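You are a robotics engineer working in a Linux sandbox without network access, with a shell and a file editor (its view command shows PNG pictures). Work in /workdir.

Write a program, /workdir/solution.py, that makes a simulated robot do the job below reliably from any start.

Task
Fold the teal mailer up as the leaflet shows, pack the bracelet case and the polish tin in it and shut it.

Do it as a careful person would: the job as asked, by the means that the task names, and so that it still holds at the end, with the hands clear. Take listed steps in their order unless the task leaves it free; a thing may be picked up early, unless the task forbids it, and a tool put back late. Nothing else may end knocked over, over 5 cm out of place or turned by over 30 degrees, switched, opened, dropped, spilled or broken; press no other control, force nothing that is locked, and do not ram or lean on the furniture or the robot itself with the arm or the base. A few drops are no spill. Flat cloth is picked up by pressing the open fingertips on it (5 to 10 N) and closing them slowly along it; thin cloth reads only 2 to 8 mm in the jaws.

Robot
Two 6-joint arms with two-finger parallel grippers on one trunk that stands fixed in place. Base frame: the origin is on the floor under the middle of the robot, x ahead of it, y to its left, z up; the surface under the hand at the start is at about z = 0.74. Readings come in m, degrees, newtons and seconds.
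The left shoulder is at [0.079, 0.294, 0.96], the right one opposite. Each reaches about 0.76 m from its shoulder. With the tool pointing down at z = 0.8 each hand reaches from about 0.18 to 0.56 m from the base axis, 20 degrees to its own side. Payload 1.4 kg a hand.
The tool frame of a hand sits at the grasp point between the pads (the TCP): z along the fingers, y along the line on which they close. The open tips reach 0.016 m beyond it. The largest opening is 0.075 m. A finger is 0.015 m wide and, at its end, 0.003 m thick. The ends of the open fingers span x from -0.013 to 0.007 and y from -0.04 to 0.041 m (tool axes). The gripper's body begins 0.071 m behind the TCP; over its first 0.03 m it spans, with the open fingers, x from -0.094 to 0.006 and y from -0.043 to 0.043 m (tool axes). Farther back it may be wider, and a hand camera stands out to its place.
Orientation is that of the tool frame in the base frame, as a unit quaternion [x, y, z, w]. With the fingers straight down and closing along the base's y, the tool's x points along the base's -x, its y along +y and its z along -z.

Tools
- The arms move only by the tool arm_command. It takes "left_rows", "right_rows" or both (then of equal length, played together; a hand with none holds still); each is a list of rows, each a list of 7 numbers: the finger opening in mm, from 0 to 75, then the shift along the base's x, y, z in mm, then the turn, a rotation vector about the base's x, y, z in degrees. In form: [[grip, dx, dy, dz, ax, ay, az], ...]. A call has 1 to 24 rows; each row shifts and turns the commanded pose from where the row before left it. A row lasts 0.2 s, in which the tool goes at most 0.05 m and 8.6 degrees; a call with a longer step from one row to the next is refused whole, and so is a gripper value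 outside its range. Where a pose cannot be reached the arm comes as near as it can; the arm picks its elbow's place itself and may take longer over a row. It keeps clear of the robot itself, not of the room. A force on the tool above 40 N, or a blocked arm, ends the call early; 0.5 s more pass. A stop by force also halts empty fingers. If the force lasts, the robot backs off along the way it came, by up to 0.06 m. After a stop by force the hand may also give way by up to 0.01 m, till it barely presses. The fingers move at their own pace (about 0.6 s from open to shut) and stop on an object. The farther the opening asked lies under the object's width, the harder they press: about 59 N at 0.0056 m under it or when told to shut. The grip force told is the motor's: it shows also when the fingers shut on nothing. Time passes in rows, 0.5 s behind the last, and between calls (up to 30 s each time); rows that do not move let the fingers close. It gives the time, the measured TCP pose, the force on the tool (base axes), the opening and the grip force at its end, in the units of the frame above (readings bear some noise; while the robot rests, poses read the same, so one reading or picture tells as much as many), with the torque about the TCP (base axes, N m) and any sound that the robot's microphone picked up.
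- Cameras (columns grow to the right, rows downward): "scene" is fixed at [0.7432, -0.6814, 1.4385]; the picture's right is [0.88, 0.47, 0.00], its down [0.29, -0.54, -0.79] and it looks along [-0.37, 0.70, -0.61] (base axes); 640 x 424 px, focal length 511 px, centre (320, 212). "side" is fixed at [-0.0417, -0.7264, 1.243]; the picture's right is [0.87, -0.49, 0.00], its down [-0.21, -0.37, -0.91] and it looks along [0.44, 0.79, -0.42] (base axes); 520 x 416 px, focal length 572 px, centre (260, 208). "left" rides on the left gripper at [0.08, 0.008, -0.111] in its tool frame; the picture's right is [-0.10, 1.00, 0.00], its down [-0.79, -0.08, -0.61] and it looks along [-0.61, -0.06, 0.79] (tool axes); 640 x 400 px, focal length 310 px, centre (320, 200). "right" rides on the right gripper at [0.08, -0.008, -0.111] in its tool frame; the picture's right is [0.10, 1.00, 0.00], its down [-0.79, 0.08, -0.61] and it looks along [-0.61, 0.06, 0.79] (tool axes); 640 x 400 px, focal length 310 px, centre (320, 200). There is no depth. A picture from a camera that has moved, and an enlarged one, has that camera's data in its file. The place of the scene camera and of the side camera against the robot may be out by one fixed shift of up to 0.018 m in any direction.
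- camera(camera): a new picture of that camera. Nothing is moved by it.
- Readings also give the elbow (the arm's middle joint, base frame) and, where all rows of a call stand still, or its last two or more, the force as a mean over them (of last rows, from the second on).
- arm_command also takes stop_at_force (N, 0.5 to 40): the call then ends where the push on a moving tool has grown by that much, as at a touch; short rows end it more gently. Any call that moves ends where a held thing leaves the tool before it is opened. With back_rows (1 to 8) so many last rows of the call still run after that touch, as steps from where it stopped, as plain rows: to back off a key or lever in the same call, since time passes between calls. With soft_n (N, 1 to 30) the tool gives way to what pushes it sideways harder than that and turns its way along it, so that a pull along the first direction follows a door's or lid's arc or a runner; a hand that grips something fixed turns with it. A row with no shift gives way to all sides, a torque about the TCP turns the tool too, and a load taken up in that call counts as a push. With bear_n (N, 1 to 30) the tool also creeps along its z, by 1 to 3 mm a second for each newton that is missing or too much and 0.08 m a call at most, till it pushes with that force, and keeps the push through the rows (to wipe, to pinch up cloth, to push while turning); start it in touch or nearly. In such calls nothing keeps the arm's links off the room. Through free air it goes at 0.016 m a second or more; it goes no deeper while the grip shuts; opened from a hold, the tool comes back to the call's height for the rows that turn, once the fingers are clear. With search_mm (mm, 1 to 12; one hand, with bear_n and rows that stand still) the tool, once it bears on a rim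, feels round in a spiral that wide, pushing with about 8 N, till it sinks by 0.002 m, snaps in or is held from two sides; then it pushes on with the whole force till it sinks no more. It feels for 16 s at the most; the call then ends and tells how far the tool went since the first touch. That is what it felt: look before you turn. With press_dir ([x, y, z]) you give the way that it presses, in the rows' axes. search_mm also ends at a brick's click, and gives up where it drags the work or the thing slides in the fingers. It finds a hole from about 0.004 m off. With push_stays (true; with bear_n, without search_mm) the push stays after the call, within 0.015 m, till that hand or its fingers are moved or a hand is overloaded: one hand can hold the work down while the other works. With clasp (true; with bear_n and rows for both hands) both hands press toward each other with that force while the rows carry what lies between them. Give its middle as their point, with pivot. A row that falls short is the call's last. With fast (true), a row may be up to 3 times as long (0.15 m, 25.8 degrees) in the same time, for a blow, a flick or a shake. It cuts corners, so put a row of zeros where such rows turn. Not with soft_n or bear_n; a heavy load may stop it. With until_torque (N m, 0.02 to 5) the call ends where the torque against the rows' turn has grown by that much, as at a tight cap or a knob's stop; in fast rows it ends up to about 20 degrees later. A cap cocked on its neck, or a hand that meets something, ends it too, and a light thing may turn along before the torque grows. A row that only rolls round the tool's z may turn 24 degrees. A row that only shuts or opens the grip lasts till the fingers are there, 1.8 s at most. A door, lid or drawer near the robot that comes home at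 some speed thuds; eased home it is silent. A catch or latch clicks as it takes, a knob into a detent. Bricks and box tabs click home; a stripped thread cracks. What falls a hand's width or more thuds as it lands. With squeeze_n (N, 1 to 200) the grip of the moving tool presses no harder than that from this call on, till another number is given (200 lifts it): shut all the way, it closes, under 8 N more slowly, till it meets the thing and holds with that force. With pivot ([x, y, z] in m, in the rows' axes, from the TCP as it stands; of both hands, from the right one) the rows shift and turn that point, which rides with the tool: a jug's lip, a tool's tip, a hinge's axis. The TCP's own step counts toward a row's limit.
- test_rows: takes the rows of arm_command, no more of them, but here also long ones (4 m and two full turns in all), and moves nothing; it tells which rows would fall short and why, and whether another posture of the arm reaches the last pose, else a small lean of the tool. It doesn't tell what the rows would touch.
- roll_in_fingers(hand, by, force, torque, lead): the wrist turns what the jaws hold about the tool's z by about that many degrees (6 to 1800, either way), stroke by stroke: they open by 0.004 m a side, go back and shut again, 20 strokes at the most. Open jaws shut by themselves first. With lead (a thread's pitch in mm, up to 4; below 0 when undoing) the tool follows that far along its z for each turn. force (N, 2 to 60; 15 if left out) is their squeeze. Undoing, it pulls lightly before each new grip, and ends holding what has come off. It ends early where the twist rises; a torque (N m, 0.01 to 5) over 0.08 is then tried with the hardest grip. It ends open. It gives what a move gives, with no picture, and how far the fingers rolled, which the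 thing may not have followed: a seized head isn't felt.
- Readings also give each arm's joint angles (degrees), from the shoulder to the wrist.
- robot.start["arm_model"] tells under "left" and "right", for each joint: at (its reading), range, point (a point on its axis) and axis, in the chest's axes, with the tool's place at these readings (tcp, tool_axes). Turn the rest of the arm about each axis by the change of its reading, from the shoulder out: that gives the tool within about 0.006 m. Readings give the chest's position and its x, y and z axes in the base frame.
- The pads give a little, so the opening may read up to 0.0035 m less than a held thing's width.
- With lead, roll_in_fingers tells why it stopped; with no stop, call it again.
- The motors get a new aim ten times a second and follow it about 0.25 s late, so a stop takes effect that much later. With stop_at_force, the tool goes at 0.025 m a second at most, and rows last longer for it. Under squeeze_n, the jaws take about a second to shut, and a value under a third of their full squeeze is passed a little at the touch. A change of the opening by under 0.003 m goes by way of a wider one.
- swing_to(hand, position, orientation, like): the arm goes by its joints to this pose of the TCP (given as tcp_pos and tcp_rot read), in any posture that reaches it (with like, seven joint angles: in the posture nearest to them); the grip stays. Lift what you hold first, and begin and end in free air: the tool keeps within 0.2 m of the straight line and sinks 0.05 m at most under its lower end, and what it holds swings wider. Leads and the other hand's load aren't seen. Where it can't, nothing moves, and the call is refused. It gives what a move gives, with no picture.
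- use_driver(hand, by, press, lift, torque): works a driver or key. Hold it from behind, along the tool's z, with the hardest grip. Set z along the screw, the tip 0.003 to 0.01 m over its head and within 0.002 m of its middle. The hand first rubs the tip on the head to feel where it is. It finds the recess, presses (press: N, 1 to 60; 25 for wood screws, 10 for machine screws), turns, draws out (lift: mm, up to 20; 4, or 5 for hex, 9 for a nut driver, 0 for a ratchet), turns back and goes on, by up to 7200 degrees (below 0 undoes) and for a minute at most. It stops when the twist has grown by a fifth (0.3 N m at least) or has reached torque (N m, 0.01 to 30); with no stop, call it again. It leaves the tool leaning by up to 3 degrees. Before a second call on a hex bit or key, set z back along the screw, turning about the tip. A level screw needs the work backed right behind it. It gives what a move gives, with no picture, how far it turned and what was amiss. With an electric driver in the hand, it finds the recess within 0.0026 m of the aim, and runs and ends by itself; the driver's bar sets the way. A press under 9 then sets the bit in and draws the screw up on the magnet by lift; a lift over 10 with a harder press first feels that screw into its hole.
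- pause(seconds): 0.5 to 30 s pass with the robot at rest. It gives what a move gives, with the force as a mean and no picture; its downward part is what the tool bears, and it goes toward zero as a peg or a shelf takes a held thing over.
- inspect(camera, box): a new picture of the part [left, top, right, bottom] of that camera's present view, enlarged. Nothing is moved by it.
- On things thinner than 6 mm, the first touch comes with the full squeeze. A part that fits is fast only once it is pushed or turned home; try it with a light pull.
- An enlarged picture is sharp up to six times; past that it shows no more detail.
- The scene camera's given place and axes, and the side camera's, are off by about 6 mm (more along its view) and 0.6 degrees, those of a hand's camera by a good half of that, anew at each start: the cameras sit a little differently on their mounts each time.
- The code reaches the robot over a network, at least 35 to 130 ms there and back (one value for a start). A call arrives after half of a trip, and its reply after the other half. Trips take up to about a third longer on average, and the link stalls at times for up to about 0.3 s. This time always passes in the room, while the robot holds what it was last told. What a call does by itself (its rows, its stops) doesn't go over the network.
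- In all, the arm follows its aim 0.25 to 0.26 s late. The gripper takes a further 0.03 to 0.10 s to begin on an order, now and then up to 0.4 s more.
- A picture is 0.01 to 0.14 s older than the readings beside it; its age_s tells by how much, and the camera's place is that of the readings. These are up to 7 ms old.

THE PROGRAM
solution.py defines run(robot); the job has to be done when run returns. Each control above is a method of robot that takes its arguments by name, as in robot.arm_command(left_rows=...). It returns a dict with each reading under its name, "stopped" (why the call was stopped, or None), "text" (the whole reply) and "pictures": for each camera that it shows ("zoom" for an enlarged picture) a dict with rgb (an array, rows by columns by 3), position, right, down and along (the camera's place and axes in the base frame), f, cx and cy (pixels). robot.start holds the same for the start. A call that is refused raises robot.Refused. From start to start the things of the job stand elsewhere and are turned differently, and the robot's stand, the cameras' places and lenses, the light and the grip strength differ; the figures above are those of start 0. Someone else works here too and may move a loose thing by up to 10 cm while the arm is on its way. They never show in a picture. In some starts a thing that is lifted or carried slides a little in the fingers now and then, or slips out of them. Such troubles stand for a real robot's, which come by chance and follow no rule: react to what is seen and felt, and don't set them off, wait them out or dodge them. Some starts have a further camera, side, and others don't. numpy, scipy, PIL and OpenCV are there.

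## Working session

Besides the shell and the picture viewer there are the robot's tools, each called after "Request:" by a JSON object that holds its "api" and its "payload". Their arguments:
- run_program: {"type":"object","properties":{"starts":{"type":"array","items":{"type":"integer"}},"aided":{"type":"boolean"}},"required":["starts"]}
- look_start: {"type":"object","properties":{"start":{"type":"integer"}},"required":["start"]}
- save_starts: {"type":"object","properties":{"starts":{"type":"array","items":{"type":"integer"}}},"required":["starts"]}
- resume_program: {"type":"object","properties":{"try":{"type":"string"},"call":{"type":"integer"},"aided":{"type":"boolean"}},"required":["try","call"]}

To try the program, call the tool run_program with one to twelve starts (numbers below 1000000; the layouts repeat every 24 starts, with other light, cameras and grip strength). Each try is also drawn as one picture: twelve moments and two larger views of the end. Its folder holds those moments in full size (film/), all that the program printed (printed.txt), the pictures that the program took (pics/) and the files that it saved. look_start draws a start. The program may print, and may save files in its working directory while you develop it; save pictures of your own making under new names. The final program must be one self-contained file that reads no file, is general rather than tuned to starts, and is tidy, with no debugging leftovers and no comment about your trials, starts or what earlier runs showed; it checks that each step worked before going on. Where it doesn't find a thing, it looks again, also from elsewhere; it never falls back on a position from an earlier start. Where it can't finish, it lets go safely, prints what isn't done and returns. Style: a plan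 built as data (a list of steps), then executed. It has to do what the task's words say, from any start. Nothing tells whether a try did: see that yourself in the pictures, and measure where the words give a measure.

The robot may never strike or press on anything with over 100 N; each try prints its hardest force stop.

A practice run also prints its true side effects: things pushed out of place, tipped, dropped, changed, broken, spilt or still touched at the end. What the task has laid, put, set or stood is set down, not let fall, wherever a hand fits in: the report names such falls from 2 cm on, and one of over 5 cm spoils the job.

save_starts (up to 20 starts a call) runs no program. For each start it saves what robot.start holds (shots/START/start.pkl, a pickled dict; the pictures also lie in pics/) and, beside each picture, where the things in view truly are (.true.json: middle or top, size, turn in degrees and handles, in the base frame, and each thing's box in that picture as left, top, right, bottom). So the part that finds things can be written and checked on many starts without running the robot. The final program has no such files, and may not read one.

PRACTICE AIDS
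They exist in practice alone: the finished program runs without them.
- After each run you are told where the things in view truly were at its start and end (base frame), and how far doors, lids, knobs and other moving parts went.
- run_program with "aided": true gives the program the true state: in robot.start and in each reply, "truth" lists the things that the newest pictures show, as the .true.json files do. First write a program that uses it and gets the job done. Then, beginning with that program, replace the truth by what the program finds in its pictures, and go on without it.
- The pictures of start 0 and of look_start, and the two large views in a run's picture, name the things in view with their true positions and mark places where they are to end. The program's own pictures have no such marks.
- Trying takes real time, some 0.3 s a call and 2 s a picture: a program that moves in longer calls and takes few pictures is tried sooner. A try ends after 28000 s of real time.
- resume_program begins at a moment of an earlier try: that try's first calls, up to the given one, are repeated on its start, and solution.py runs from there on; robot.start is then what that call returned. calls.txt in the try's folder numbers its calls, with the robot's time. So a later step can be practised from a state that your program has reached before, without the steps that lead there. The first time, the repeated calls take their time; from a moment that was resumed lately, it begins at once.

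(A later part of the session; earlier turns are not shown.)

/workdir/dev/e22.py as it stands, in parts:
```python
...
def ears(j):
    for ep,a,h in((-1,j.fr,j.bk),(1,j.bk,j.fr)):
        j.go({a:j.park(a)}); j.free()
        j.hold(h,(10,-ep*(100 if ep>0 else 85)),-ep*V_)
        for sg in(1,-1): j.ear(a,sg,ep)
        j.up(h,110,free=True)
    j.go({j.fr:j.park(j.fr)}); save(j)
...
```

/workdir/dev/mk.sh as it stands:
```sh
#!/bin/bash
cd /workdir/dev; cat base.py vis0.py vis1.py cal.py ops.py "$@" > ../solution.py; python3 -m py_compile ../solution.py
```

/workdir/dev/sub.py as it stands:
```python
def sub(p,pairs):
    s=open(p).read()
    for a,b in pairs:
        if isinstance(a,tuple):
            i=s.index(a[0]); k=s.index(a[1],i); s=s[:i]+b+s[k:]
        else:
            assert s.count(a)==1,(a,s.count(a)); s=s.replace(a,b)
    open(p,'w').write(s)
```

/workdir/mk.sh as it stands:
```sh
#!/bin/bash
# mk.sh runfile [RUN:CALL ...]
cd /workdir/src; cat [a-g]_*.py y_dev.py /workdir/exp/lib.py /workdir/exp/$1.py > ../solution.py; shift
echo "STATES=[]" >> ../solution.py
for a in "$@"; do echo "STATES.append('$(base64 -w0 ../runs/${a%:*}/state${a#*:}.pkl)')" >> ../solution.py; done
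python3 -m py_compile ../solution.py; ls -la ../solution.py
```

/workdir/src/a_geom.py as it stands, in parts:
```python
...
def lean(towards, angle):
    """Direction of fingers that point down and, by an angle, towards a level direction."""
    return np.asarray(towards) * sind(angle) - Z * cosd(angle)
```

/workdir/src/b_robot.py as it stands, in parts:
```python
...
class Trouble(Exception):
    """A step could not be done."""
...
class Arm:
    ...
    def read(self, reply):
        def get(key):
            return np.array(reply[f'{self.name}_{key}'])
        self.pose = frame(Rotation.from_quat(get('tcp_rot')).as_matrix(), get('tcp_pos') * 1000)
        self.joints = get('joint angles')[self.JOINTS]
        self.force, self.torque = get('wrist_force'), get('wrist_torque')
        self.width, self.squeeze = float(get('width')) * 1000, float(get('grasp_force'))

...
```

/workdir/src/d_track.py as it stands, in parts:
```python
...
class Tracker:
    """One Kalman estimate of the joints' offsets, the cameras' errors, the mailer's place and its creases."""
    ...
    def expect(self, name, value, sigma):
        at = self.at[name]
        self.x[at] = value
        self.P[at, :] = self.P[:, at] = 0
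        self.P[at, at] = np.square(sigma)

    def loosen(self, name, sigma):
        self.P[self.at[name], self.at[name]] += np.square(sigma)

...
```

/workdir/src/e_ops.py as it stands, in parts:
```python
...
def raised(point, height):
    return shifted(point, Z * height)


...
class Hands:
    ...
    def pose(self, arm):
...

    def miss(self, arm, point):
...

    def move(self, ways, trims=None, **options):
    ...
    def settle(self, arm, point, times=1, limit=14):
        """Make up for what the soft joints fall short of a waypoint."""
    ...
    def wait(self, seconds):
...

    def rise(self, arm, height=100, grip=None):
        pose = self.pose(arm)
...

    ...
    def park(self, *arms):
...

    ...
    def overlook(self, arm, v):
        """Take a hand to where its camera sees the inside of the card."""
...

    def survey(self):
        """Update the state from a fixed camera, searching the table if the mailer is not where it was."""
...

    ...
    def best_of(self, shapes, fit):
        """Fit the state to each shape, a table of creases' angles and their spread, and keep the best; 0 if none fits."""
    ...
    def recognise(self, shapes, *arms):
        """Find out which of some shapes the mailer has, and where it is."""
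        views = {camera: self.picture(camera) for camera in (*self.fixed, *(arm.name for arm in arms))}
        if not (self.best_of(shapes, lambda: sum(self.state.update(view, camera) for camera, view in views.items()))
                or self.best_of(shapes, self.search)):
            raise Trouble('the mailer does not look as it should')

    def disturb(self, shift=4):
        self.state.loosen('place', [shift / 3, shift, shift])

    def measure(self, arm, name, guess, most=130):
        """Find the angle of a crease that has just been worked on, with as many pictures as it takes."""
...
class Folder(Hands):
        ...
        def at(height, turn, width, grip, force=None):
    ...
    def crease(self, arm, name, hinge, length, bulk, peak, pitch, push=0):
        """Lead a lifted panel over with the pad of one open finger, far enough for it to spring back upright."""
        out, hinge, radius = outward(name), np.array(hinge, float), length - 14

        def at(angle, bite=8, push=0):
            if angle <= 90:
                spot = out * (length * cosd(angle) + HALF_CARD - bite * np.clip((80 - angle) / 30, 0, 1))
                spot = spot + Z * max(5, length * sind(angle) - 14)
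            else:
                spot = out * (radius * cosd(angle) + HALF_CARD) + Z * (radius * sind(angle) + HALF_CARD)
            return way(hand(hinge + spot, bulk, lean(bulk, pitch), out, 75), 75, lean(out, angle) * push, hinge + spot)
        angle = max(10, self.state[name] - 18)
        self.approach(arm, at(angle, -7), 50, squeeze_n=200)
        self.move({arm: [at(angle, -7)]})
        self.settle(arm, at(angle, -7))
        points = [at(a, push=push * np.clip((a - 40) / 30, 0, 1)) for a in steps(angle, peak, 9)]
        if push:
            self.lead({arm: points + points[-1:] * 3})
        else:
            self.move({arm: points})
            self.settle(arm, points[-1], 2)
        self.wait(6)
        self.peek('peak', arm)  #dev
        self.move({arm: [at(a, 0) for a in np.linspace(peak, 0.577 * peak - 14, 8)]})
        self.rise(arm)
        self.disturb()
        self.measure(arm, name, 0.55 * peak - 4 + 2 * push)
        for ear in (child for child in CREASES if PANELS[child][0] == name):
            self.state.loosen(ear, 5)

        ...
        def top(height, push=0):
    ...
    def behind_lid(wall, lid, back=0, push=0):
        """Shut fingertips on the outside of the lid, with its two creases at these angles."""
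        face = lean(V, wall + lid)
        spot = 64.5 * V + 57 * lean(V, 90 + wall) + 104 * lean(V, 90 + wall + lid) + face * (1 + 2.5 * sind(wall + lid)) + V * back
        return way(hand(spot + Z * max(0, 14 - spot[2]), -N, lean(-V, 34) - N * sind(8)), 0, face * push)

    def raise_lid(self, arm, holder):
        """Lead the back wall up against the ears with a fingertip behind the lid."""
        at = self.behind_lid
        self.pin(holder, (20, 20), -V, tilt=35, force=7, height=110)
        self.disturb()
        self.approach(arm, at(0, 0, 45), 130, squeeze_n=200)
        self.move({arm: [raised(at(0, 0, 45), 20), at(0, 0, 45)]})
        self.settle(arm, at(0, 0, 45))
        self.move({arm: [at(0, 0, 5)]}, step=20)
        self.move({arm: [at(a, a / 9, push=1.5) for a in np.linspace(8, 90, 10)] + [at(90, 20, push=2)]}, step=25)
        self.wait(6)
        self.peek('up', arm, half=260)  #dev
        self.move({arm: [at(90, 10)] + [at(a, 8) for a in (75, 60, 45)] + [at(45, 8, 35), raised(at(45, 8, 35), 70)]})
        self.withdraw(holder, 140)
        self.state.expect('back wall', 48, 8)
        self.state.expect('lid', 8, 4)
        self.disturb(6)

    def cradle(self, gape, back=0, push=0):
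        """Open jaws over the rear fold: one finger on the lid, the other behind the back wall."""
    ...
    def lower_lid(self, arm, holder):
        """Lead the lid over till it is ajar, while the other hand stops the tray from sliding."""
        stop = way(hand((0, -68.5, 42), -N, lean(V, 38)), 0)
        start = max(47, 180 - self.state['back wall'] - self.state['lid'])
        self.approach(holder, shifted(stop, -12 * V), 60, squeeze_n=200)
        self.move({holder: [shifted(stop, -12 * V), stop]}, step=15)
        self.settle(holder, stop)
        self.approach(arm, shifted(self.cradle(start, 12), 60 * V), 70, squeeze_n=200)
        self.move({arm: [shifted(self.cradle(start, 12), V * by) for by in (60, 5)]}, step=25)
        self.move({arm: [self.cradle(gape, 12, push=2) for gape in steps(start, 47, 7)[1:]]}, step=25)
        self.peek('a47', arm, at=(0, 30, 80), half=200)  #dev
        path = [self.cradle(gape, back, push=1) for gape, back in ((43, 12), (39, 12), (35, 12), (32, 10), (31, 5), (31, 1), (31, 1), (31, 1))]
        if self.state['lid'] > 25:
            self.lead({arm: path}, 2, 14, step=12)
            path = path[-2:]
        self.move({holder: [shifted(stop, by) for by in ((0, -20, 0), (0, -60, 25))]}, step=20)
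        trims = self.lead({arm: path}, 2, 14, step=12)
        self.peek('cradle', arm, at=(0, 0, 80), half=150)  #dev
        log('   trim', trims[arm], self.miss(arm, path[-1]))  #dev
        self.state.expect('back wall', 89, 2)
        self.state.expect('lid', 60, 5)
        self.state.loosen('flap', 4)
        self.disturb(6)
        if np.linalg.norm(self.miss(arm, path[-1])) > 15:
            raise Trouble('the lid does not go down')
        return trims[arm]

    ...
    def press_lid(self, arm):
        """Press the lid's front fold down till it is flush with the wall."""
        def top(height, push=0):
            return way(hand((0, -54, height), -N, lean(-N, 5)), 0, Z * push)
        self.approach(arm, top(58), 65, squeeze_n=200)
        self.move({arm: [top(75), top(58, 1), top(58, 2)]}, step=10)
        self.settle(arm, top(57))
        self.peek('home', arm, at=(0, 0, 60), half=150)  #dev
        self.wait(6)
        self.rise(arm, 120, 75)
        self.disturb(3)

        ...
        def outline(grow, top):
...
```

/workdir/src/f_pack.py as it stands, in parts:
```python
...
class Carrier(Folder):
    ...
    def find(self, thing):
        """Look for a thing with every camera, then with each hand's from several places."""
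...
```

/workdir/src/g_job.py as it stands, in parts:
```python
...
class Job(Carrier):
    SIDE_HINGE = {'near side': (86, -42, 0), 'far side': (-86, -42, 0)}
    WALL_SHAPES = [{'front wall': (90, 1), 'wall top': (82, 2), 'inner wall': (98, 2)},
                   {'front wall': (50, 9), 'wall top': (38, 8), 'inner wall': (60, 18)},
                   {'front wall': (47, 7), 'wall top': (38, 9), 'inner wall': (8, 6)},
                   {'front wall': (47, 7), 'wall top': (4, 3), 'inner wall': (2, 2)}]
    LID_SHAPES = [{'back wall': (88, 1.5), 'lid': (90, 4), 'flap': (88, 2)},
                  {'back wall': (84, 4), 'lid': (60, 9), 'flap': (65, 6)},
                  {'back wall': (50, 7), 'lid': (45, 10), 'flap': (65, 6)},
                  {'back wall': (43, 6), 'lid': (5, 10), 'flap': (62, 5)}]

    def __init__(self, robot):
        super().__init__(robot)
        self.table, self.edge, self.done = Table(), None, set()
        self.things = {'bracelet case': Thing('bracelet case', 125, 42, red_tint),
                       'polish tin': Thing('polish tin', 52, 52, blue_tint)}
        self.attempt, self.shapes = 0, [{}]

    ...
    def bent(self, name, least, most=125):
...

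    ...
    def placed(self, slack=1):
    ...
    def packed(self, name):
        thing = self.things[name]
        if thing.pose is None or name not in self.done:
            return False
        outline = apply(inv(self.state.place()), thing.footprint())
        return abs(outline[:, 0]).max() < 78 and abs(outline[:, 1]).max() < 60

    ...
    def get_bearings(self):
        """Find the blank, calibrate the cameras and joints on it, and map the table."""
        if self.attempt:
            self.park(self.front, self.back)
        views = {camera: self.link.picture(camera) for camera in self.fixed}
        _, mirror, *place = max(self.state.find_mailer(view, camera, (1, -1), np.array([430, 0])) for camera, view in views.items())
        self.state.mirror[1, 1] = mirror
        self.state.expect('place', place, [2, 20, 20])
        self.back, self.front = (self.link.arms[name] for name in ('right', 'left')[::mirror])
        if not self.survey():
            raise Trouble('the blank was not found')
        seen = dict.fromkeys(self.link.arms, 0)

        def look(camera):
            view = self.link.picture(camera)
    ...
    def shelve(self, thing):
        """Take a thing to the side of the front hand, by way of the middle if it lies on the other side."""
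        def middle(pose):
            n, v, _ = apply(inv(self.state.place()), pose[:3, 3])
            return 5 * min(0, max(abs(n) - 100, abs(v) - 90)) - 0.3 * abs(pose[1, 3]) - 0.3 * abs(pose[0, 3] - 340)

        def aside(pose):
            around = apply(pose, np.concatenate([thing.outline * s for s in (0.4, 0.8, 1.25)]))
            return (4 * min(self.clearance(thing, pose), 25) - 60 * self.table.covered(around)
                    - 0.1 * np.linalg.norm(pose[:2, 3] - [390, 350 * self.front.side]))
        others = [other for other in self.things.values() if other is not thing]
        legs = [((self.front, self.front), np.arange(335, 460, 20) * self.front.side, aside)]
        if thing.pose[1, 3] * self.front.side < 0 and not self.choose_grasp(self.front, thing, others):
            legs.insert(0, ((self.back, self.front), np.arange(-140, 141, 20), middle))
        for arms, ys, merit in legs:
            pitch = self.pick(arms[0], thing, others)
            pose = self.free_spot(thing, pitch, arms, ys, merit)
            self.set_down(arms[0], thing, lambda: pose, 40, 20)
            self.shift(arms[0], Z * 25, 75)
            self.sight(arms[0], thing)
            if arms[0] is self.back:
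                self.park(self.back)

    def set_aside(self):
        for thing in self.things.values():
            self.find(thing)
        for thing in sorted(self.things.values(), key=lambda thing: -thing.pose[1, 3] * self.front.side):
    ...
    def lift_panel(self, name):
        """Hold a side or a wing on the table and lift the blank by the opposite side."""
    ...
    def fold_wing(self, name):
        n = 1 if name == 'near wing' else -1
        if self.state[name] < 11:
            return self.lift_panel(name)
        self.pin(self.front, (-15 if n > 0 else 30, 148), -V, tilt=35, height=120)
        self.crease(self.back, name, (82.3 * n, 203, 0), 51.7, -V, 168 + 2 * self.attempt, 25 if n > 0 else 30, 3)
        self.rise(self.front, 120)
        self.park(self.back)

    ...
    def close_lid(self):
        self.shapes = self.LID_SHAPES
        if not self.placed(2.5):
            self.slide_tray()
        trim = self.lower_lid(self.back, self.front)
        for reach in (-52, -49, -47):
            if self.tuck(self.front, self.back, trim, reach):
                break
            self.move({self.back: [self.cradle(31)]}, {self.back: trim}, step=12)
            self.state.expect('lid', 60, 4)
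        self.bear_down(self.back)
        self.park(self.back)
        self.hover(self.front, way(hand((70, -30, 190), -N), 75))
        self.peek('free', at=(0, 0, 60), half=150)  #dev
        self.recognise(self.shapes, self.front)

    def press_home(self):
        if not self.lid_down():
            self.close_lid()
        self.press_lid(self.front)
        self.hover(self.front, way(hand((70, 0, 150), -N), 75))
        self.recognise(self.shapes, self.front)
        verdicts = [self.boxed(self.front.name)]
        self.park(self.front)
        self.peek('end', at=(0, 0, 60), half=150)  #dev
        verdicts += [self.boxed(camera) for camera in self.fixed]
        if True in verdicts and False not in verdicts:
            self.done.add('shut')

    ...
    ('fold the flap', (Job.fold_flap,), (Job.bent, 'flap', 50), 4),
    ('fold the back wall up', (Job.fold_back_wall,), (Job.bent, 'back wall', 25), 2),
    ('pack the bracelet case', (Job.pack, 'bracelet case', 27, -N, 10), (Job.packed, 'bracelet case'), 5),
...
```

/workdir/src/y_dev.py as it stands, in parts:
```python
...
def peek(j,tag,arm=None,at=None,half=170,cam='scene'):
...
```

```bash
cd /workdir; python3 - <<'P'
exec(open('dev/sub.py').read())
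sub('src/e_ops.py',[
("""                or self.best_of(shapes, self.search)):
            raise""","""                or self.best_of(shapes, self.search)):
            for name in shapes[0]:
                self.state.loosen(name, Tracker.DOUBT)
            raise"""),
("""        face = lean(V, wall + lid)
        spot = 64.5 * V + 57 * lean(V, 90 + wall) + 104 * lean(V, 90 + wall + lid) + face""",
"""        face, lever = lean(V, wall + lid), np.interp(wall, [45, 80], [104, 55])
        spot = 64.5 * V + 57 * lean(V, 90 + wall) + lever * lean(V, 90 + wall + lid) + face"""),
('''        """Lead the back wall up against the ears with a fingertip behind the lid."""''',
 '''        """Lead the back wall up against the ears with a fingertip behind the lid, low enough for the wings to clear the ears."""'''),
("""        self.move({arm: [at(a, a / 9, push=1.5) for a in np.linspace(8, 90, 10)] + [at(90, 20, push=2)]}, step=25)
        self.wait(6)""","""        self.move({arm: [at(a, a / 9, push=np.interp(a, [45, 80], [1.5, 3])) for a in np.linspace(8, 90, 12)]}, step=25)
        self.settle(arm, at(90, 14))
        self.wait(6)"""),
("""[at(90, 10)] + [at(a, 8) for a in (75, 60, 45)] + [at(45, 8, 35), raised(at(45, 8, 35), 70)]})""",
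 """[at(a, 4) for a in (85, 75, 60, 40)] + [at(40, 4, 35), raised(at(40, 4, 35), 70)]})"""),
("""        self.state.expect('back wall', 48, 8)
        self.state.expect('lid', 8, 4)
""","""        self.state.expect('back wall', 40, 8)
        self.state.expect('lid', 3, 3)
"""),
("""        self.peek('a47', arm, at=(0, 30, 80), half=200)  #dev
""","""        self.peek('a47', arm, at=(0, 30, 80), half=200)  #dev
        if self.miss(arm, self.cradle(47, 12))[2] < -20:
            raise Trouble('the lid does not come over')
"""),
('''        """Press the lid's front fold down till it is flush with the wall."""''',
 '''        """Press the lid's front fold down; tells whether it gets flush with the wall."""'''),
("""        self.wait(6)
        self.rise(arm, 120, 75)
        self.disturb(3)
""","""        self.wait(6)
        flush = self.miss(arm, top(57))[2] > -8
        self.rise(arm, 120, 75)
        self.disturb(3)
        return flush
"""),
])
sub('src/g_job.py',[
("{'back wall': (43, 6), 'lid': (5, 10), 'flap': (62, 5)}]","{'back wall': (38, 8), 'lid': (4, 8), 'flap': (62, 5)}]"),
("abs(outline[:, 0]).max() < 78","abs(outline[:, 0]).max() < 74"),
("""        if self.state[name] < 11:
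            return self.lift_panel(name)""","""        if self.state[name] < 11 and self.attempt % 2 == 0:
            return self.lift_panel(name)"""),
("168 + 2 * self.attempt, 25","160 + self.attempt, 25"),
("""        self.park(self.front, self.back)
        self.survey()

    def pack(""","""        self.park(self.back)
        self.overlook(self.front, -20)
        self.measure(self.front, 'back wall', 40, 80)

    def pack("""),
("""        if self.attempt:
            self.find(thing)
        if thing.pose[1, 3]""","""        self.done.discard(name)
        if self.attempt:
            self.find(thing)
        if thing.pose[1, 3]"""),
("""        self.shapes = self.LID_SHAPES
        if not self.placed(2.5):""","""        self.shapes = self.LID_SHAPES
        if not self.bent('lid', -10):
            raise Trouble('the lid cannot be made out')
        if not self.placed(2.5):"""),
("""        self.press_lid(self.front)
""","""        flush = self.press_lid(self.front)
"""),
("if True in verdicts and False not in verdicts:","if flush and True in verdicts and False not in verdicts:"),
("(Job.bent, 'back wall', 25), 2)","(Job.bent, 'back wall', 25), 3)"),
])
P
./mk.sh b
```

```text
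-rw-r--r-- 1 agent agent 106888 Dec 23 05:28 ../solution.py
```

Request:
{"api": "run_program", "payload": {"starts": [16,17,0,1,2,3,4,5,6,7,8,12], "aided": true}}

```text
start 16: the program ran to its end; ended at 912 s after 701 calls; force stops 0; side effects: none; picture: runs/077_start16/film.png
truly, at the start (base frame, m): teal mailer middle [0.415, 0.028, 0.741], turned 149.0 degrees; bracelet case middle [0.403, 0.366, 0.748], turned -160.0 degrees; teal mailer inside top [0.415, 0.027, 0.742], turned 149.0 degrees; polish tin middle [0.492, -0.329, 0.748], turned 142.0 degrees; teal mailer right side middle [0.317, 0.088, 0.741], turned to -0.0 degrees (shut 90.0, open 0.0); teal mailer right front ear middle [0.365, 0.166, 0.741], turned to -0.0 degrees (shut 90.0, open 0.0); teal mailer right back ear middle [0.27, 0.009, 0.741], turned to 0.0 degrees (shut 90.0, open 0.0); teal mailer front wall middle [0.464, 0.108, 0.741], turned to -0.0 degrees (shut 90.0, open 0.0); teal mailer wall top middle [0.48, 0.134, 0.741], turned to -0.0 degrees (shut 90.0, open 0.0); teal mailer back wall middle [0.367, -0.052, 0.741], turned to -0.0 degrees (shut 90.0, open 0.0); teal mailer inner wall middle [0.495, 0.16, 0.741], turned to -0.0 degrees (shut 90.0, open 0.0); teal mailer right lid wing middle [0.23, -0.077, 0.741], turned to 0.0 degrees (shut 90.0, open 0.0); teal mailer lid flap middle [0.276, -0.201, 0.741], turned to -0.0 degrees (shut 90.0, open 0.0); teal mailer lid middle [0.32, -0.128, 0.741], turned to -0.0 degrees (shut 90.0, open 0.0); teal mailer left side middle [0.513, -0.031, 0.741], turned to -0.0 degrees (shut 90.0, open 0.0); teal mailer left front ear middle [0.56, 0.047, 0.741], turned to -0.0 degrees (shut 90.0, open 0.0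)
truly, at the end (base frame, m): teal mailer middle [0.414, 0.167, 0.741], turned -178.0 degrees; teal mailer wall top middle [0.411, 0.23, 0.798], turned to 89.2 degrees (shut 90.0, open 0.0); teal mailer front wall middle [0.411, 0.232, 0.77], turned to 89.5 degrees (shut 90.0, open 0.0); teal mailer inner wall middle [0.411, 0.227, 0.77], turned to 90.0 degrees (shut 90.0, open 0.0); teal mailer lid flap middle [0.412, 0.223, 0.767], turned to 85.1 degrees (shut 90.0, open 0.0); teal mailer right lid wing middle [0.336, 0.161, 0.774], turned to 100.4 degrees (shut 90.0, open 0.0); teal mailer right side middle [0.328, 0.163, 0.77], turned to 89.6 degrees (shut 90.0, open 0.0); teal mailer lid middle [0.414, 0.161, 0.795], turned to 94.8 degrees (shut 90.0, open 0.0); teal mailer left lid wing middle [0.493, 0.167, 0.774], turned to 98.2 degrees (shut 90.0, open 0.0); teal mailer left side middle [0.5, 0.171, 0.77], turned to 90.4 degrees (shut 90.0, open 0.0); teal mailer back wall middle [0.417, 0.101, 0.77], turned to 88.0 degrees (shut 90.0, open 0.0); teal mailer left back ear middle [0.473, 0.107, 0.769], turned to 89.5 degrees (shut 90.0, open 0.0); copper face plate middle [0.45, -0.65, 0.747], turned -90.0 degrees
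truly, parts that move: teal mailer right side turns from 90 (shut) to 0 (open) degrees: -0 at the start, -0 to 141.4 on the way, 89.6 at the end; teal mailer right front ear turns from 90 (shut) to 0 (open) degrees: -0 at the start, -4.2 to 145.4 on the way, 89.6 at the end; teal mailer right back ear turns from 90 (shut) to 0 (open) degrees: 0 at the start, -4.3 to 150.8 on the way, 89.5 at the end; teal mailer front wall turns from 90 (shut) to 0 (open) degrees: -0 at the start, -0.3 to 92.1 on the way, 89.5 at the end; teal mailer wall top turns from 90 (shut) to 0 (open) degrees: -0 at the start, -0 to 100.6 on the way, 89.2 at the end; teal mailer back wall turns from 90 (shut) to 0 (open) degrees: -0 at the start, -11.1 to 90.5 on the way, 88 at the end; teal mailer inner wall turns from 90 (shut) to 0 (open) degrees: -0 at the start, -0.1 to 105.4 on the way, 90 at the end; teal mailer right lid wing turns from 90 (shut) to 0 (open) degrees: 0 at the start, 0 to 170.4 on the way, 100.4 at the end

start 17: the program ran to its end; ended at 919 s after 720 calls; force stops 1, the hardest at 40 N; side effects: none; picture: runs/077_start17/film.png
truly, at the start (base frame, m): teal mailer middle [0.461, -0.088, 0.741], turned 179.0 degrees; bracelet case middle [0.386, 0.277, 0.748], turned -88.0 degrees; teal mailer inside top [0.461, -0.089, 0.742], turned 179.0 degrees; polish tin middle [0.333, -0.488, 0.748], turned -179.0 degrees; teal mailer right lid wing middle [0.353, -0.272, 0.741], turned to 0.0 degrees (shut 90.0, open 0.0); teal mailer lid middle [0.457, -0.271, 0.741], turned to -0.0 degrees (shut 90.0, open 0.0); teal mailer right back ear middle [0.345, -0.177, 0.741], turned to 0.0 degrees (shut 90.0, open 0.0); teal mailer lid flap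 middle [0.455, -0.356, 0.741], turned to -0.0 degrees (shut 90.0, open 0.0); teal mailer right front ear middle [0.349, 0.006, 0.741], turned to -0.0 degrees (shut 90.0, open 0.0); teal mailer back wall middle [0.459, -0.181, 0.741], turned to -0.0 degrees (shut 90.0, open 0.0); teal mailer right side middle [0.346, -0.086, 0.741], turned to -0.0 degrees (shut 90.0, open 0.0); teal mailer left lid wing middle [0.561, -0.277, 0.741], turned to 0.0 degrees (shut 90.0, open 0.0); teal mailer front wall middle [0.463, 0.005, 0.741], turned to -0.0 degrees (shut 90.0, open 0.0); teal mailer wall top middle [0.464, 0.036, 0.741], turned to -0.0 degrees (shut 90.0, open 0.0); teal mailer inner wall middle [0.465, 0.066, 0.741], turned to -0.0 degrees (shut 90.0, open 0.0); teal mailer left back ear middle [0.573, -0.182, 0.741], turned to 0.0 degrees (shut 90.0, open 0.0)
truly, at the end (base frame, m): teal mailer middle [0.415, 0.115, 0.741], turned -178.0 degrees; bracelet case middle [0.431, 0.354, 0.748], turned 171.0 degrees; teal mailer inside top [0.415, 0.114, 0.742], turned -178.0 degrees; polish tin middle [0.438, 0.4, 0.748], turned 108.0 degrees; teal mailer wall top middle [0.413, 0.177, 0.798], turned to 87.4 degrees (shut 90.0, open 0.0); teal mailer inner wall middle [0.413, 0.174, 0.77], turned to 91.8 degrees (shut 90.0, open 0.0); teal mailer front wall middle [0.413, 0.18, 0.77], turned to 89.5 degrees (shut 90.0, open 0.0); teal mailer right side middle [0.329, 0.111, 0.77], turned to 89.3 degrees (shut 90.0, open 0.0); teal mailer right back ear middle [0.361, 0.049, 0.77], turned to 86.5 degrees (shut 90.0, open 0.0); teal mailer right lid wing middle [0.342, -0.024, 0.84], turned to 100.8 degrees (shut 90.0, open 0.0); teal mailer left side middle [0.501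, 0.118, 0.77], turned to 90.4 degrees (shut 90.0, open 0.0); teal mailer left back ear middle [0.474, 0.056, 0.769], turned to 92.1 degrees (shut 90.0, open 0.0); teal mailer back wall middle [0.418, 0.029, 0.76], turned to 40.9 degrees (shut 90.0, open 0.0); teal mailer lid middle [0.421, -0.034, 0.823], turned to 6.5 degrees (shut 90.0, open 0.0); teal mailer lid flap middle [0.422, -0.069, 0.892], turned to 57.7 degrees (shut 90.0, open 0.0); teal mailer left lid wing middle [0.501, -0.018, 0.84], turned to 94.9 degrees (shut 90.0, open 0.0)
truly, parts that move: teal mailer right lid wing turns from 90 (shut) to 0 (open) degrees: 0 at the start, 0 to 171.5 on the way, 100.8 at the end; teal mailer lid turns from 90 (shut) to 0 (open) degrees: -0 at the start, -1.7 to 18.6 on the way, 6.5 at the end; teal mailer right back ear turns from 90 (shut) to 0 (open) degrees: 0 at the start, -12.2 to 145.8 on the way, 86.5 at the end; teal mailer lid flap turns from 90 (shut) to 0 (open) degrees: -0 at the start, -0 to 102 on the way, 57.7 at the end; teal mailer right front ear turns from 90 (shut) to 0 (open) degrees: -0 at the start, -11.9 to 147.9 on the way, 89.6 at the end; teal mailer back wall turns from 90 (shut) to 0 (open) degrees: -0 at the start, -11.1 to 90.5 on the way, 40.9 at the end; teal mailer right side turns from 90 (shut) to 0 (open) degrees: -0 at the start, -0 to 146.7 on the way, 89.3 at the end; teal mailer left lid wing turns from 90 (shut) to 0 (open) degrees: 0 at the start, 0 to 160.5 on the way, 94.9 at the end
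FAILED 24 pack the bracelet case the fingers do not hold the bracelet case

start 0: the program ran to its end; ended at 828 s after 599 calls; force stops 0; side effects: none; picture: runs/077_start0/film.png
truly, at the start (base frame, m): teal mailer middle [0.433, 0.014, 0.741], turned 171.0 degrees; bracelet case middle [0.419, 0.403, 0.748], turned 59.0 degrees; teal mailer inside top [0.433, 0.013, 0.742], turned 171.0 degrees; polish tin middle [0.448, -0.279, 0.75], turned -34.0 degrees; teal mailer right front ear middle [0.334, 0.122, 0.741], turned to -0.0 degrees (shut 90.0, open 0.0); teal mailer inner wall middle [0.457, 0.166, 0.741], turned to -0.0 degrees (shut 90.0, open 0.0); teal mailer wall top middle [0.452, 0.136, 0.741], turned to -0.0 degrees (shut 90.0, open 0.0); teal mailer front wall middle [0.447, 0.106, 0.741], turned to -0.0 degrees (shut 90.0, open 0.0); teal mailer right side middle [0.32, 0.031, 0.741], turned to -0.0 degrees (shut 90.0, open 0.0); teal mailer left front ear middle [0.56, 0.087, 0.741], turned to -0.0 degrees (shut 90.0, open 0.0); copper face plate middle [0.45, -0.6, 0.747], turned -90.0 degrees; teal mailer right back ear middle [0.306, -0.059, 0.741], turned to 0.0 degrees (shut 90.0, open 0.0); teal mailer lid flap middle [0.393, -0.251, 0.741], turned to -0.0 degrees (shut 90.0, open 0.0); teal mailer back wall middle [0.419, -0.078, 0.741], turned to -0.0 degrees (shut 90.0, open 0.0); teal mailer left side middle [0.547, -0.004, 0.741], turned to 0.0 degrees (shut 90.0, open 0.0); teal mailer right lid wing middle [0.302, -0.155, 0.741], turned to 0.0 degrees (shut 90.0, open 0.0)
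truly, at the end (base frame, m): teal mailer middle [0.407, 0.149, 0.741], turned -176.0 degrees; teal mailer wall top middle [0.403, 0.212, 0.798], turned to 89.3 degrees (shut 90.0, open 0.0); teal mailer front wall middle [0.403, 0.214, 0.77], turned to 89.5 degrees (shut 90.0, open 0.0); teal mailer inner wall middle [0.403, 0.209, 0.77], turned to 90.0 degrees (shut 90.0, open 0.0); teal mailer lid flap middle [0.403, 0.205, 0.769], turned to 85.9 degrees (shut 90.0, open 0.0); teal mailer lid middle [0.408, 0.144, 0.796], turned to 94.0 degrees (shut 90.0, open 0.0); teal mailer right lid wing middle [0.329, 0.141, 0.775], turned to 101.1 degrees (shut 90.0, open 0.0); teal mailer right side middle [0.321, 0.143, 0.77], turned to 89.5 degrees (shut 90.0, open 0.0); teal mailer left lid wing middle [0.487, 0.152, 0.774], turned to 96.7 degrees (shut 90.0, open 0.0); teal mailer left side middle [0.493, 0.156, 0.77], turned to 90.7 degrees (shut 90.0, open 0.0); teal mailer right back ear middle [0.355, 0.083, 0.769], turned to 89.5 degrees (shut 90.0, open 0.0); teal mailer back wall middle [0.412, 0.084, 0.77], turned to 88.0 degrees (shut 90.0, open 0.0); copper face plate middle [0.45, -0.6, 0.747], turned -90.0 degrees
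truly, parts that move: teal mailer right front ear turns from 90 (shut) to 0 (open) degrees: -0 at the start, -6.4 to 155.2 on the way, 89.6 at the end; teal mailer inner wall turns from 90 (shut) to 0 (open) degrees: -0 at the start, -0 to 107.4 on the way, 90 at the end; teal mailer wall top turns from 90 (shut) to 0 (open) degrees: -0 at the start, -0 to 93.9 on the way, 89.3 at the end; teal mailer front wall turns from 90 (shut) to 0 (open) degrees: -0 at the start, -0.1 to 91.2 on the way, 89.5 at the end; teal mailer right side turns from 90 (shut) to 0 (open) degrees: -0 at the start, -0 to 143.3 on the way, 89.5 at the end; teal mailer left front ear turns from 90 (shut) to 0 (open) degrees: -0 at the start, -3.1 to 153.6 on the way, 89.6 at the end; teal mailer right back ear turns from 90 (shut) to 0 (open) degrees: 0 at the start, -6.4 to 162.5 on the way, 89.5 at the end; teal mailer lid flap turns from 90 (shut) to 0 (open) degrees: -0 at the start, -0 to 120.2 on the way, 85.9 at the end

start 1: the program ran to its end; ended at 935 s after 669 calls; force stops 0; side effects: none; picture: runs/077_start1/film.png
truly, at the start (base frame, m): teal mailer middle [0.475, -0.143, 0.741], turned 146.0 degrees; bracelet case middle [0.651, 0.157, 0.748], turned -69.0 degrees; teal mailer inside top [0.474, -0.144, 0.742], turned 146.0 degrees; polish tin middle [0.382, -0.392, 0.75], turned 131.0 degrees; teal mailer right lid wing middle [0.285, -0.24, 0.741], turned to 0.0 degrees (shut 90.0, open 0.0); teal mailer lid middle [0.374, -0.295, 0.741], turned to -0.0 degrees (shut 90.0, open 0.0); teal mailer right back ear middle [0.329, -0.156, 0.741], turned to 0.0 degrees (shut 90.0, open 0.0); teal mailer back wall middle [0.423, -0.22, 0.741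], turned to 0.0 degrees (shut 90.0, open 0.0); teal mailer lid flap middle [0.326, -0.366, 0.741], turned to -0.0 degrees (shut 90.0, open 0.0); teal mailer right side middle [0.379, -0.079, 0.741], turned to -0.0 degrees (shut 90.0, open 0.0); teal mailer left lid wing middle [0.458, -0.355, 0.741], turned to 0.0 degrees (shut 90.0, open 0.0); teal mailer left back ear middle [0.519, -0.282, 0.741], turned to 0.0 degrees (shut 90.0, open 0.0); teal mailer left side middle [0.57, -0.206, 0.741], turned to 0.0 degrees (shut 90.0, open 0.0); teal mailer right front ear middle [0.43, -0.003, 0.741], turned to -0.0 degrees (shut 90.0, open 0.0); teal mailer front wall middle [0.526, -0.065, 0.741], turned to -0.0 degrees (shut 90.0, open 0.0); teal mailer wall top middle [0.543, -0.039, 0.741], turned to -0.0 degrees (shut 90.0, open 0.0)
truly, at the end (base frame, m): teal mailer middle [0.428, 0.133, 0.741], turned 180.0 degrees; teal mailer wall top middle [0.428, 0.196, 0.798], turned to 88.2 degrees (shut 90.0, open 0.0); teal mailer front wall middle [0.428, 0.198, 0.77], turned to 89.6 degrees (shut 90.0, open 0.0); teal mailer inner wall middle [0.428, 0.193, 0.77], turned to 91.8 degrees (shut 90.0, open 0.0); teal mailer lid flap middle [0.428, 0.19, 0.768], turned to 84.5 degrees (shut 90.0, open 0.0); teal mailer right lid wing middle [0.35, 0.131, 0.774], turned to 102.0 degrees (shut 90.0, open 0.0); teal mailer right side middle [0.342, 0.134, 0.77], turned to 90.1 degrees (shut 90.0, open 0.0); teal mailer lid middle [0.428, 0.128, 0.795], turned to 94.5 degrees (shut 90.0, open 0.0); teal mailer left side middle [0.514, 0.133, 0.77], turned to 90.8 degrees (shut 90.0, open 0.0); teal mailer right back ear middle [0.371, 0.071, 0.769], turned to 89.5 degrees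 (shut 90.0, open 0.0); teal mailer back wall middle [0.428, 0.068, 0.77], turned to 88.0 degrees (shut 90.0, open 0.0)
truly, parts that move: teal mailer right lid wing turns from 90 (shut) to 0 (open) degrees: 0 at the start, 0 to 172 on the way, 102 at the end; teal mailer lid turns from 90 (shut) to 0 (open) degrees: -0 at the start, -1.4 to 94.5 on the way, 94.5 at the end; teal mailer right back ear turns from 90 (shut) to 0 (open) degrees: 0 at the start, -11.3 to 156.7 on the way, 89.5 at the end; teal mailer back wall turns from 90 (shut) to 0 (open) degrees: 0 at the start, -12 to 90.5 on the way, 88 at the end; teal mailer lid flap turns from 90 (shut) to 0 (open) degrees: -0 at the start, -0 to 117.6 on the way, 84.5 at the end; teal mailer right side turns from 90 (shut) to 0 (open) degrees: -0 at the start, -0 to 146.3 on the way, 90.1 at the end; teal mailer left lid wing turns from 90 (shut) to 0 (open) degrees: 0 at the start, 0 to 161.2 on the way, 95.4 at the end; teal mailer left back ear turns from 90 (shut) to 0 (open) degrees: 0 at the start, -3.4 to 159.4 on the way, 89.6 at the end

start 2: the program ran to its end; ended at 881 s after 662 calls; force stops 0; side effects: none; picture: runs/077_start2/film.png
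truly, at the start (base frame, m): teal mailer middle [0.498, 0.006, 0.741], turned 172.0 degrees; bracelet case middle [0.462, 0.305, 0.748], turned 80.0 degrees; teal mailer inside top [0.497, 0.005, 0.742], turned 172.0 degrees; polish tin middle [0.323, -0.316, 0.748], turned -149.0 degrees; teal mailer right back ear middle [0.372, -0.069, 0.741], turned to 0.0 degrees (shut 90.0, open 0.0); teal mailer right lid wing middle [0.369, -0.164, 0.741], turned to 0.0 degrees (shut 90.0, open 0.0); teal mailer right side middle [0.384, 0.022, 0.741], turned to -0.0 degrees (shut 90.0, open 0.0); teal mailer back wall middle [0.484, -0.086, 0.741], turned to -0.0 degrees (shut 90.0, open 0.0); teal mailer lid middle [0.472, -0.175, 0.741], turned to -0.0 degrees (shut 90.0, open 0.0); teal mailer lid flap middle [0.46, -0.259, 0.741], turned to -0.0 degrees (shut 90.0, open 0.0); teal mailer right front ear middle [0.397, 0.113, 0.741], turned to -0.0 degrees (shut 90.0, open 0.0); teal mailer left lid wing middle [0.574, -0.193, 0.741], turned to 0.0 degrees (shut 90.0, open 0.0); teal mailer front wall middle [0.511, 0.098, 0.741], turned to -0.0 degrees (shut 90.0, open 0.0); teal mailer left back ear middle [0.598, -0.101, 0.741], turned to 0.0 degrees (shut 90.0, open 0.0); teal mailer wall top middle [0.515, 0.129, 0.741], turned to -0.0 degrees (shut 90.0, open 0.0); teal mailer left side middle [0.611, -0.01, 0.741], turned to -0.0 degrees (shut 90.0, open 0.0)
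truly, at the end (base frame, m): teal mailer middle [0.407, 0.176, 0.741], turned -175.0 degrees; teal mailer wall top middle [0.401, 0.238, 0.798], turned to 93.2 degrees (shut 90.0, open 0.0); teal mailer front wall middle [0.401, 0.241, 0.77], turned to 89.5 degrees (shut 90.0, open 0.0); teal mailer inner wall middle [0.401, 0.236, 0.77], turned to 86.1 degrees (shut 90.0, open 0.0); teal mailer lid middle [0.408, 0.171, 0.795], turned to 94.8 degrees (shut 90.0, open 0.0); teal mailer right lid wing middle [0.329, 0.166, 0.774], turned to 99.3 degrees (shut 90.0, open 0.0); teal mailer right side middle [0.322, 0.168, 0.77], turned to 90.4 degrees (shut 90.0, open 0.0); teal mailer left lid wing middle [0.487, 0.181, 0.774], turned to 96.3 degrees (shut 90.0, open 0.0); teal mailer left side middle [0.493, 0.184, 0.77], turned to 89.7 degrees (shut 90.0, open 0.0); teal mailer right back ear middle [0.357, 0.109, 0.769], turned to 89.5 degrees (shut 90.0, open 0.0); teal mailer back wall middle [0.413, 0.111, 0.77], turned to 88.0 degrees (shut 90.0, open 0.0); copper face plate middle [0.45, -0.65, 0.747], turned -90.0 degrees
truly, parts that move: teal mailer right back ear turns from 90 (shut) to 0 (open) degrees: 0 at the start, -10.9 to 154 on the way, 89.5 at the end; teal mailer right lid wing turns from 90 (shut) to 0 (open) degrees: 0 at the start, 0 to 168.5 on the way, 99.3 at the end; teal mailer right side turns from 90 (shut) to 0 (open) degrees: -0 at the start, -0.1 to 146.1 on the way, 90.4 at the end; teal mailer back wall turns from 90 (shut) to 0 (open) degrees: -0 at the start, -10.9 to 90.5 on the way, 88 at the end; teal mailer lid turns from 90 (shut) to 0 (open) degrees: -0 at the start, -0.7 to 94.8 on the way, 94.8 at the end; teal mailer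 lid flap turns from 90 (shut) to 0 (open) degrees: -0 at the start, -0 to 119.4 on the way, 85.1 at the end; teal mailer right front ear turns from 90 (shut) to 0 (open) degrees: -0 at the start, -10.7 to 148.5 on the way, 89.6 at the end; teal mailer left lid wing turns from 90 (shut) to 0 (open) degrees: 0 at the start, 0 to 163.1 on the way, 96.3 at the end

start 3: the program ran to its end; ended at 874 s after 651 calls; force stops 0; side effects: none; picture: runs/077_start3/film.png
truly, at the start (base frame, m): teal mailer middle [0.488, -0.144, 0.741], turned 168.0 degrees; bracelet case middle [0.516, 0.311, 0.748], turned -57.0 degrees; teal mailer inside top [0.488, -0.145, 0.742], turned 168.0 degrees; polish tin middle [0.368, -0.356, 0.75], turned -71.0 degrees; teal mailer right back ear middle [0.357, -0.21, 0.741], turned to 0.0 degrees (shut 90.0, open 0.0); teal mailer right lid wing middle [0.348, -0.304, 0.741], turned to 0.0 degrees (shut 90.0, open 0.0); teal mailer right side middle [0.376, -0.12, 0.741], turned to 0.0 degrees (shut 90.0, open 0.0); teal mailer lid middle [0.45, -0.322, 0.741], turned to -0.0 degrees (shut 90.0, open 0.0); teal mailer back wall middle [0.469, -0.235, 0.741], turned to -0.0 degrees (shut 90.0, open 0.0); teal mailer lid flap middle [0.433, -0.406, 0.741], turned to 0.0 degrees (shut 90.0, open 0.0); teal mailer right front ear middle [0.395, -0.03, 0.741], turned to 0.0 degrees (shut 90.0, open 0.0); teal mailer left lid wing middle [0.551, -0.347, 0.741], turned to 0.0 degrees (shut 90.0, open 0.0); teal mailer left back ear middle [0.581, -0.257, 0.741], turned to -0.0 degrees (shut 90.0, open 0.0); teal mailer front wall middle [0.507, -0.052, 0.741], turned to -0.0 degrees (shut 90.0, open 0.0);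 teal mailer left side middle [0.6, -0.167, 0.741], turned to -0.0 degrees (shut 90.0, open 0.0); teal mailer wall top middle [0.514, -0.022, 0.741], turned to -0.0 degrees (shut 90.0, open 0.0)
truly, at the end (base frame, m): teal mailer middle [0.426, 0.145, 0.741], turned -179.0 degrees; teal mailer wall top middle [0.425, 0.208, 0.798], turned to 93.2 degrees (shut 90.0, open 0.0); teal mailer right front ear middle [0.369, 0.207, 0.769], turned to 89.6 degrees (shut 90.0, open 0.0); teal mailer front wall middle [0.425, 0.21, 0.77], turned to 89.5 degrees (shut 90.0, open 0.0); teal mailer inner wall middle [0.425, 0.205, 0.77], turned to 86.1 degrees (shut 90.0, open 0.0); teal mailer lid flap middle [0.425, 0.201, 0.768], turned to 85.1 degrees (shut 90.0, open 0.0); teal mailer right lid wing middle [0.347, 0.141, 0.774], turned to 100.6 degrees (shut 90.0, open 0.0); teal mailer right side middle [0.34, 0.144, 0.77], turned to 90.1 degrees (shut 90.0, open 0.0); teal mailer lid middle [0.426, 0.14, 0.795], turned to 94.7 degrees (shut 90.0, open 0.0); teal mailer left lid wing middle [0.506, 0.143, 0.774], turned to 96.2 degrees (shut 90.0, open 0.0); teal mailer left side middle [0.512, 0.146, 0.77], turned to 90.5 degrees (shut 90.0, open 0.0); teal mailer back wall middle [0.427, 0.079, 0.77], turned to 88.0 degrees (shut 90.0, open 0.0)
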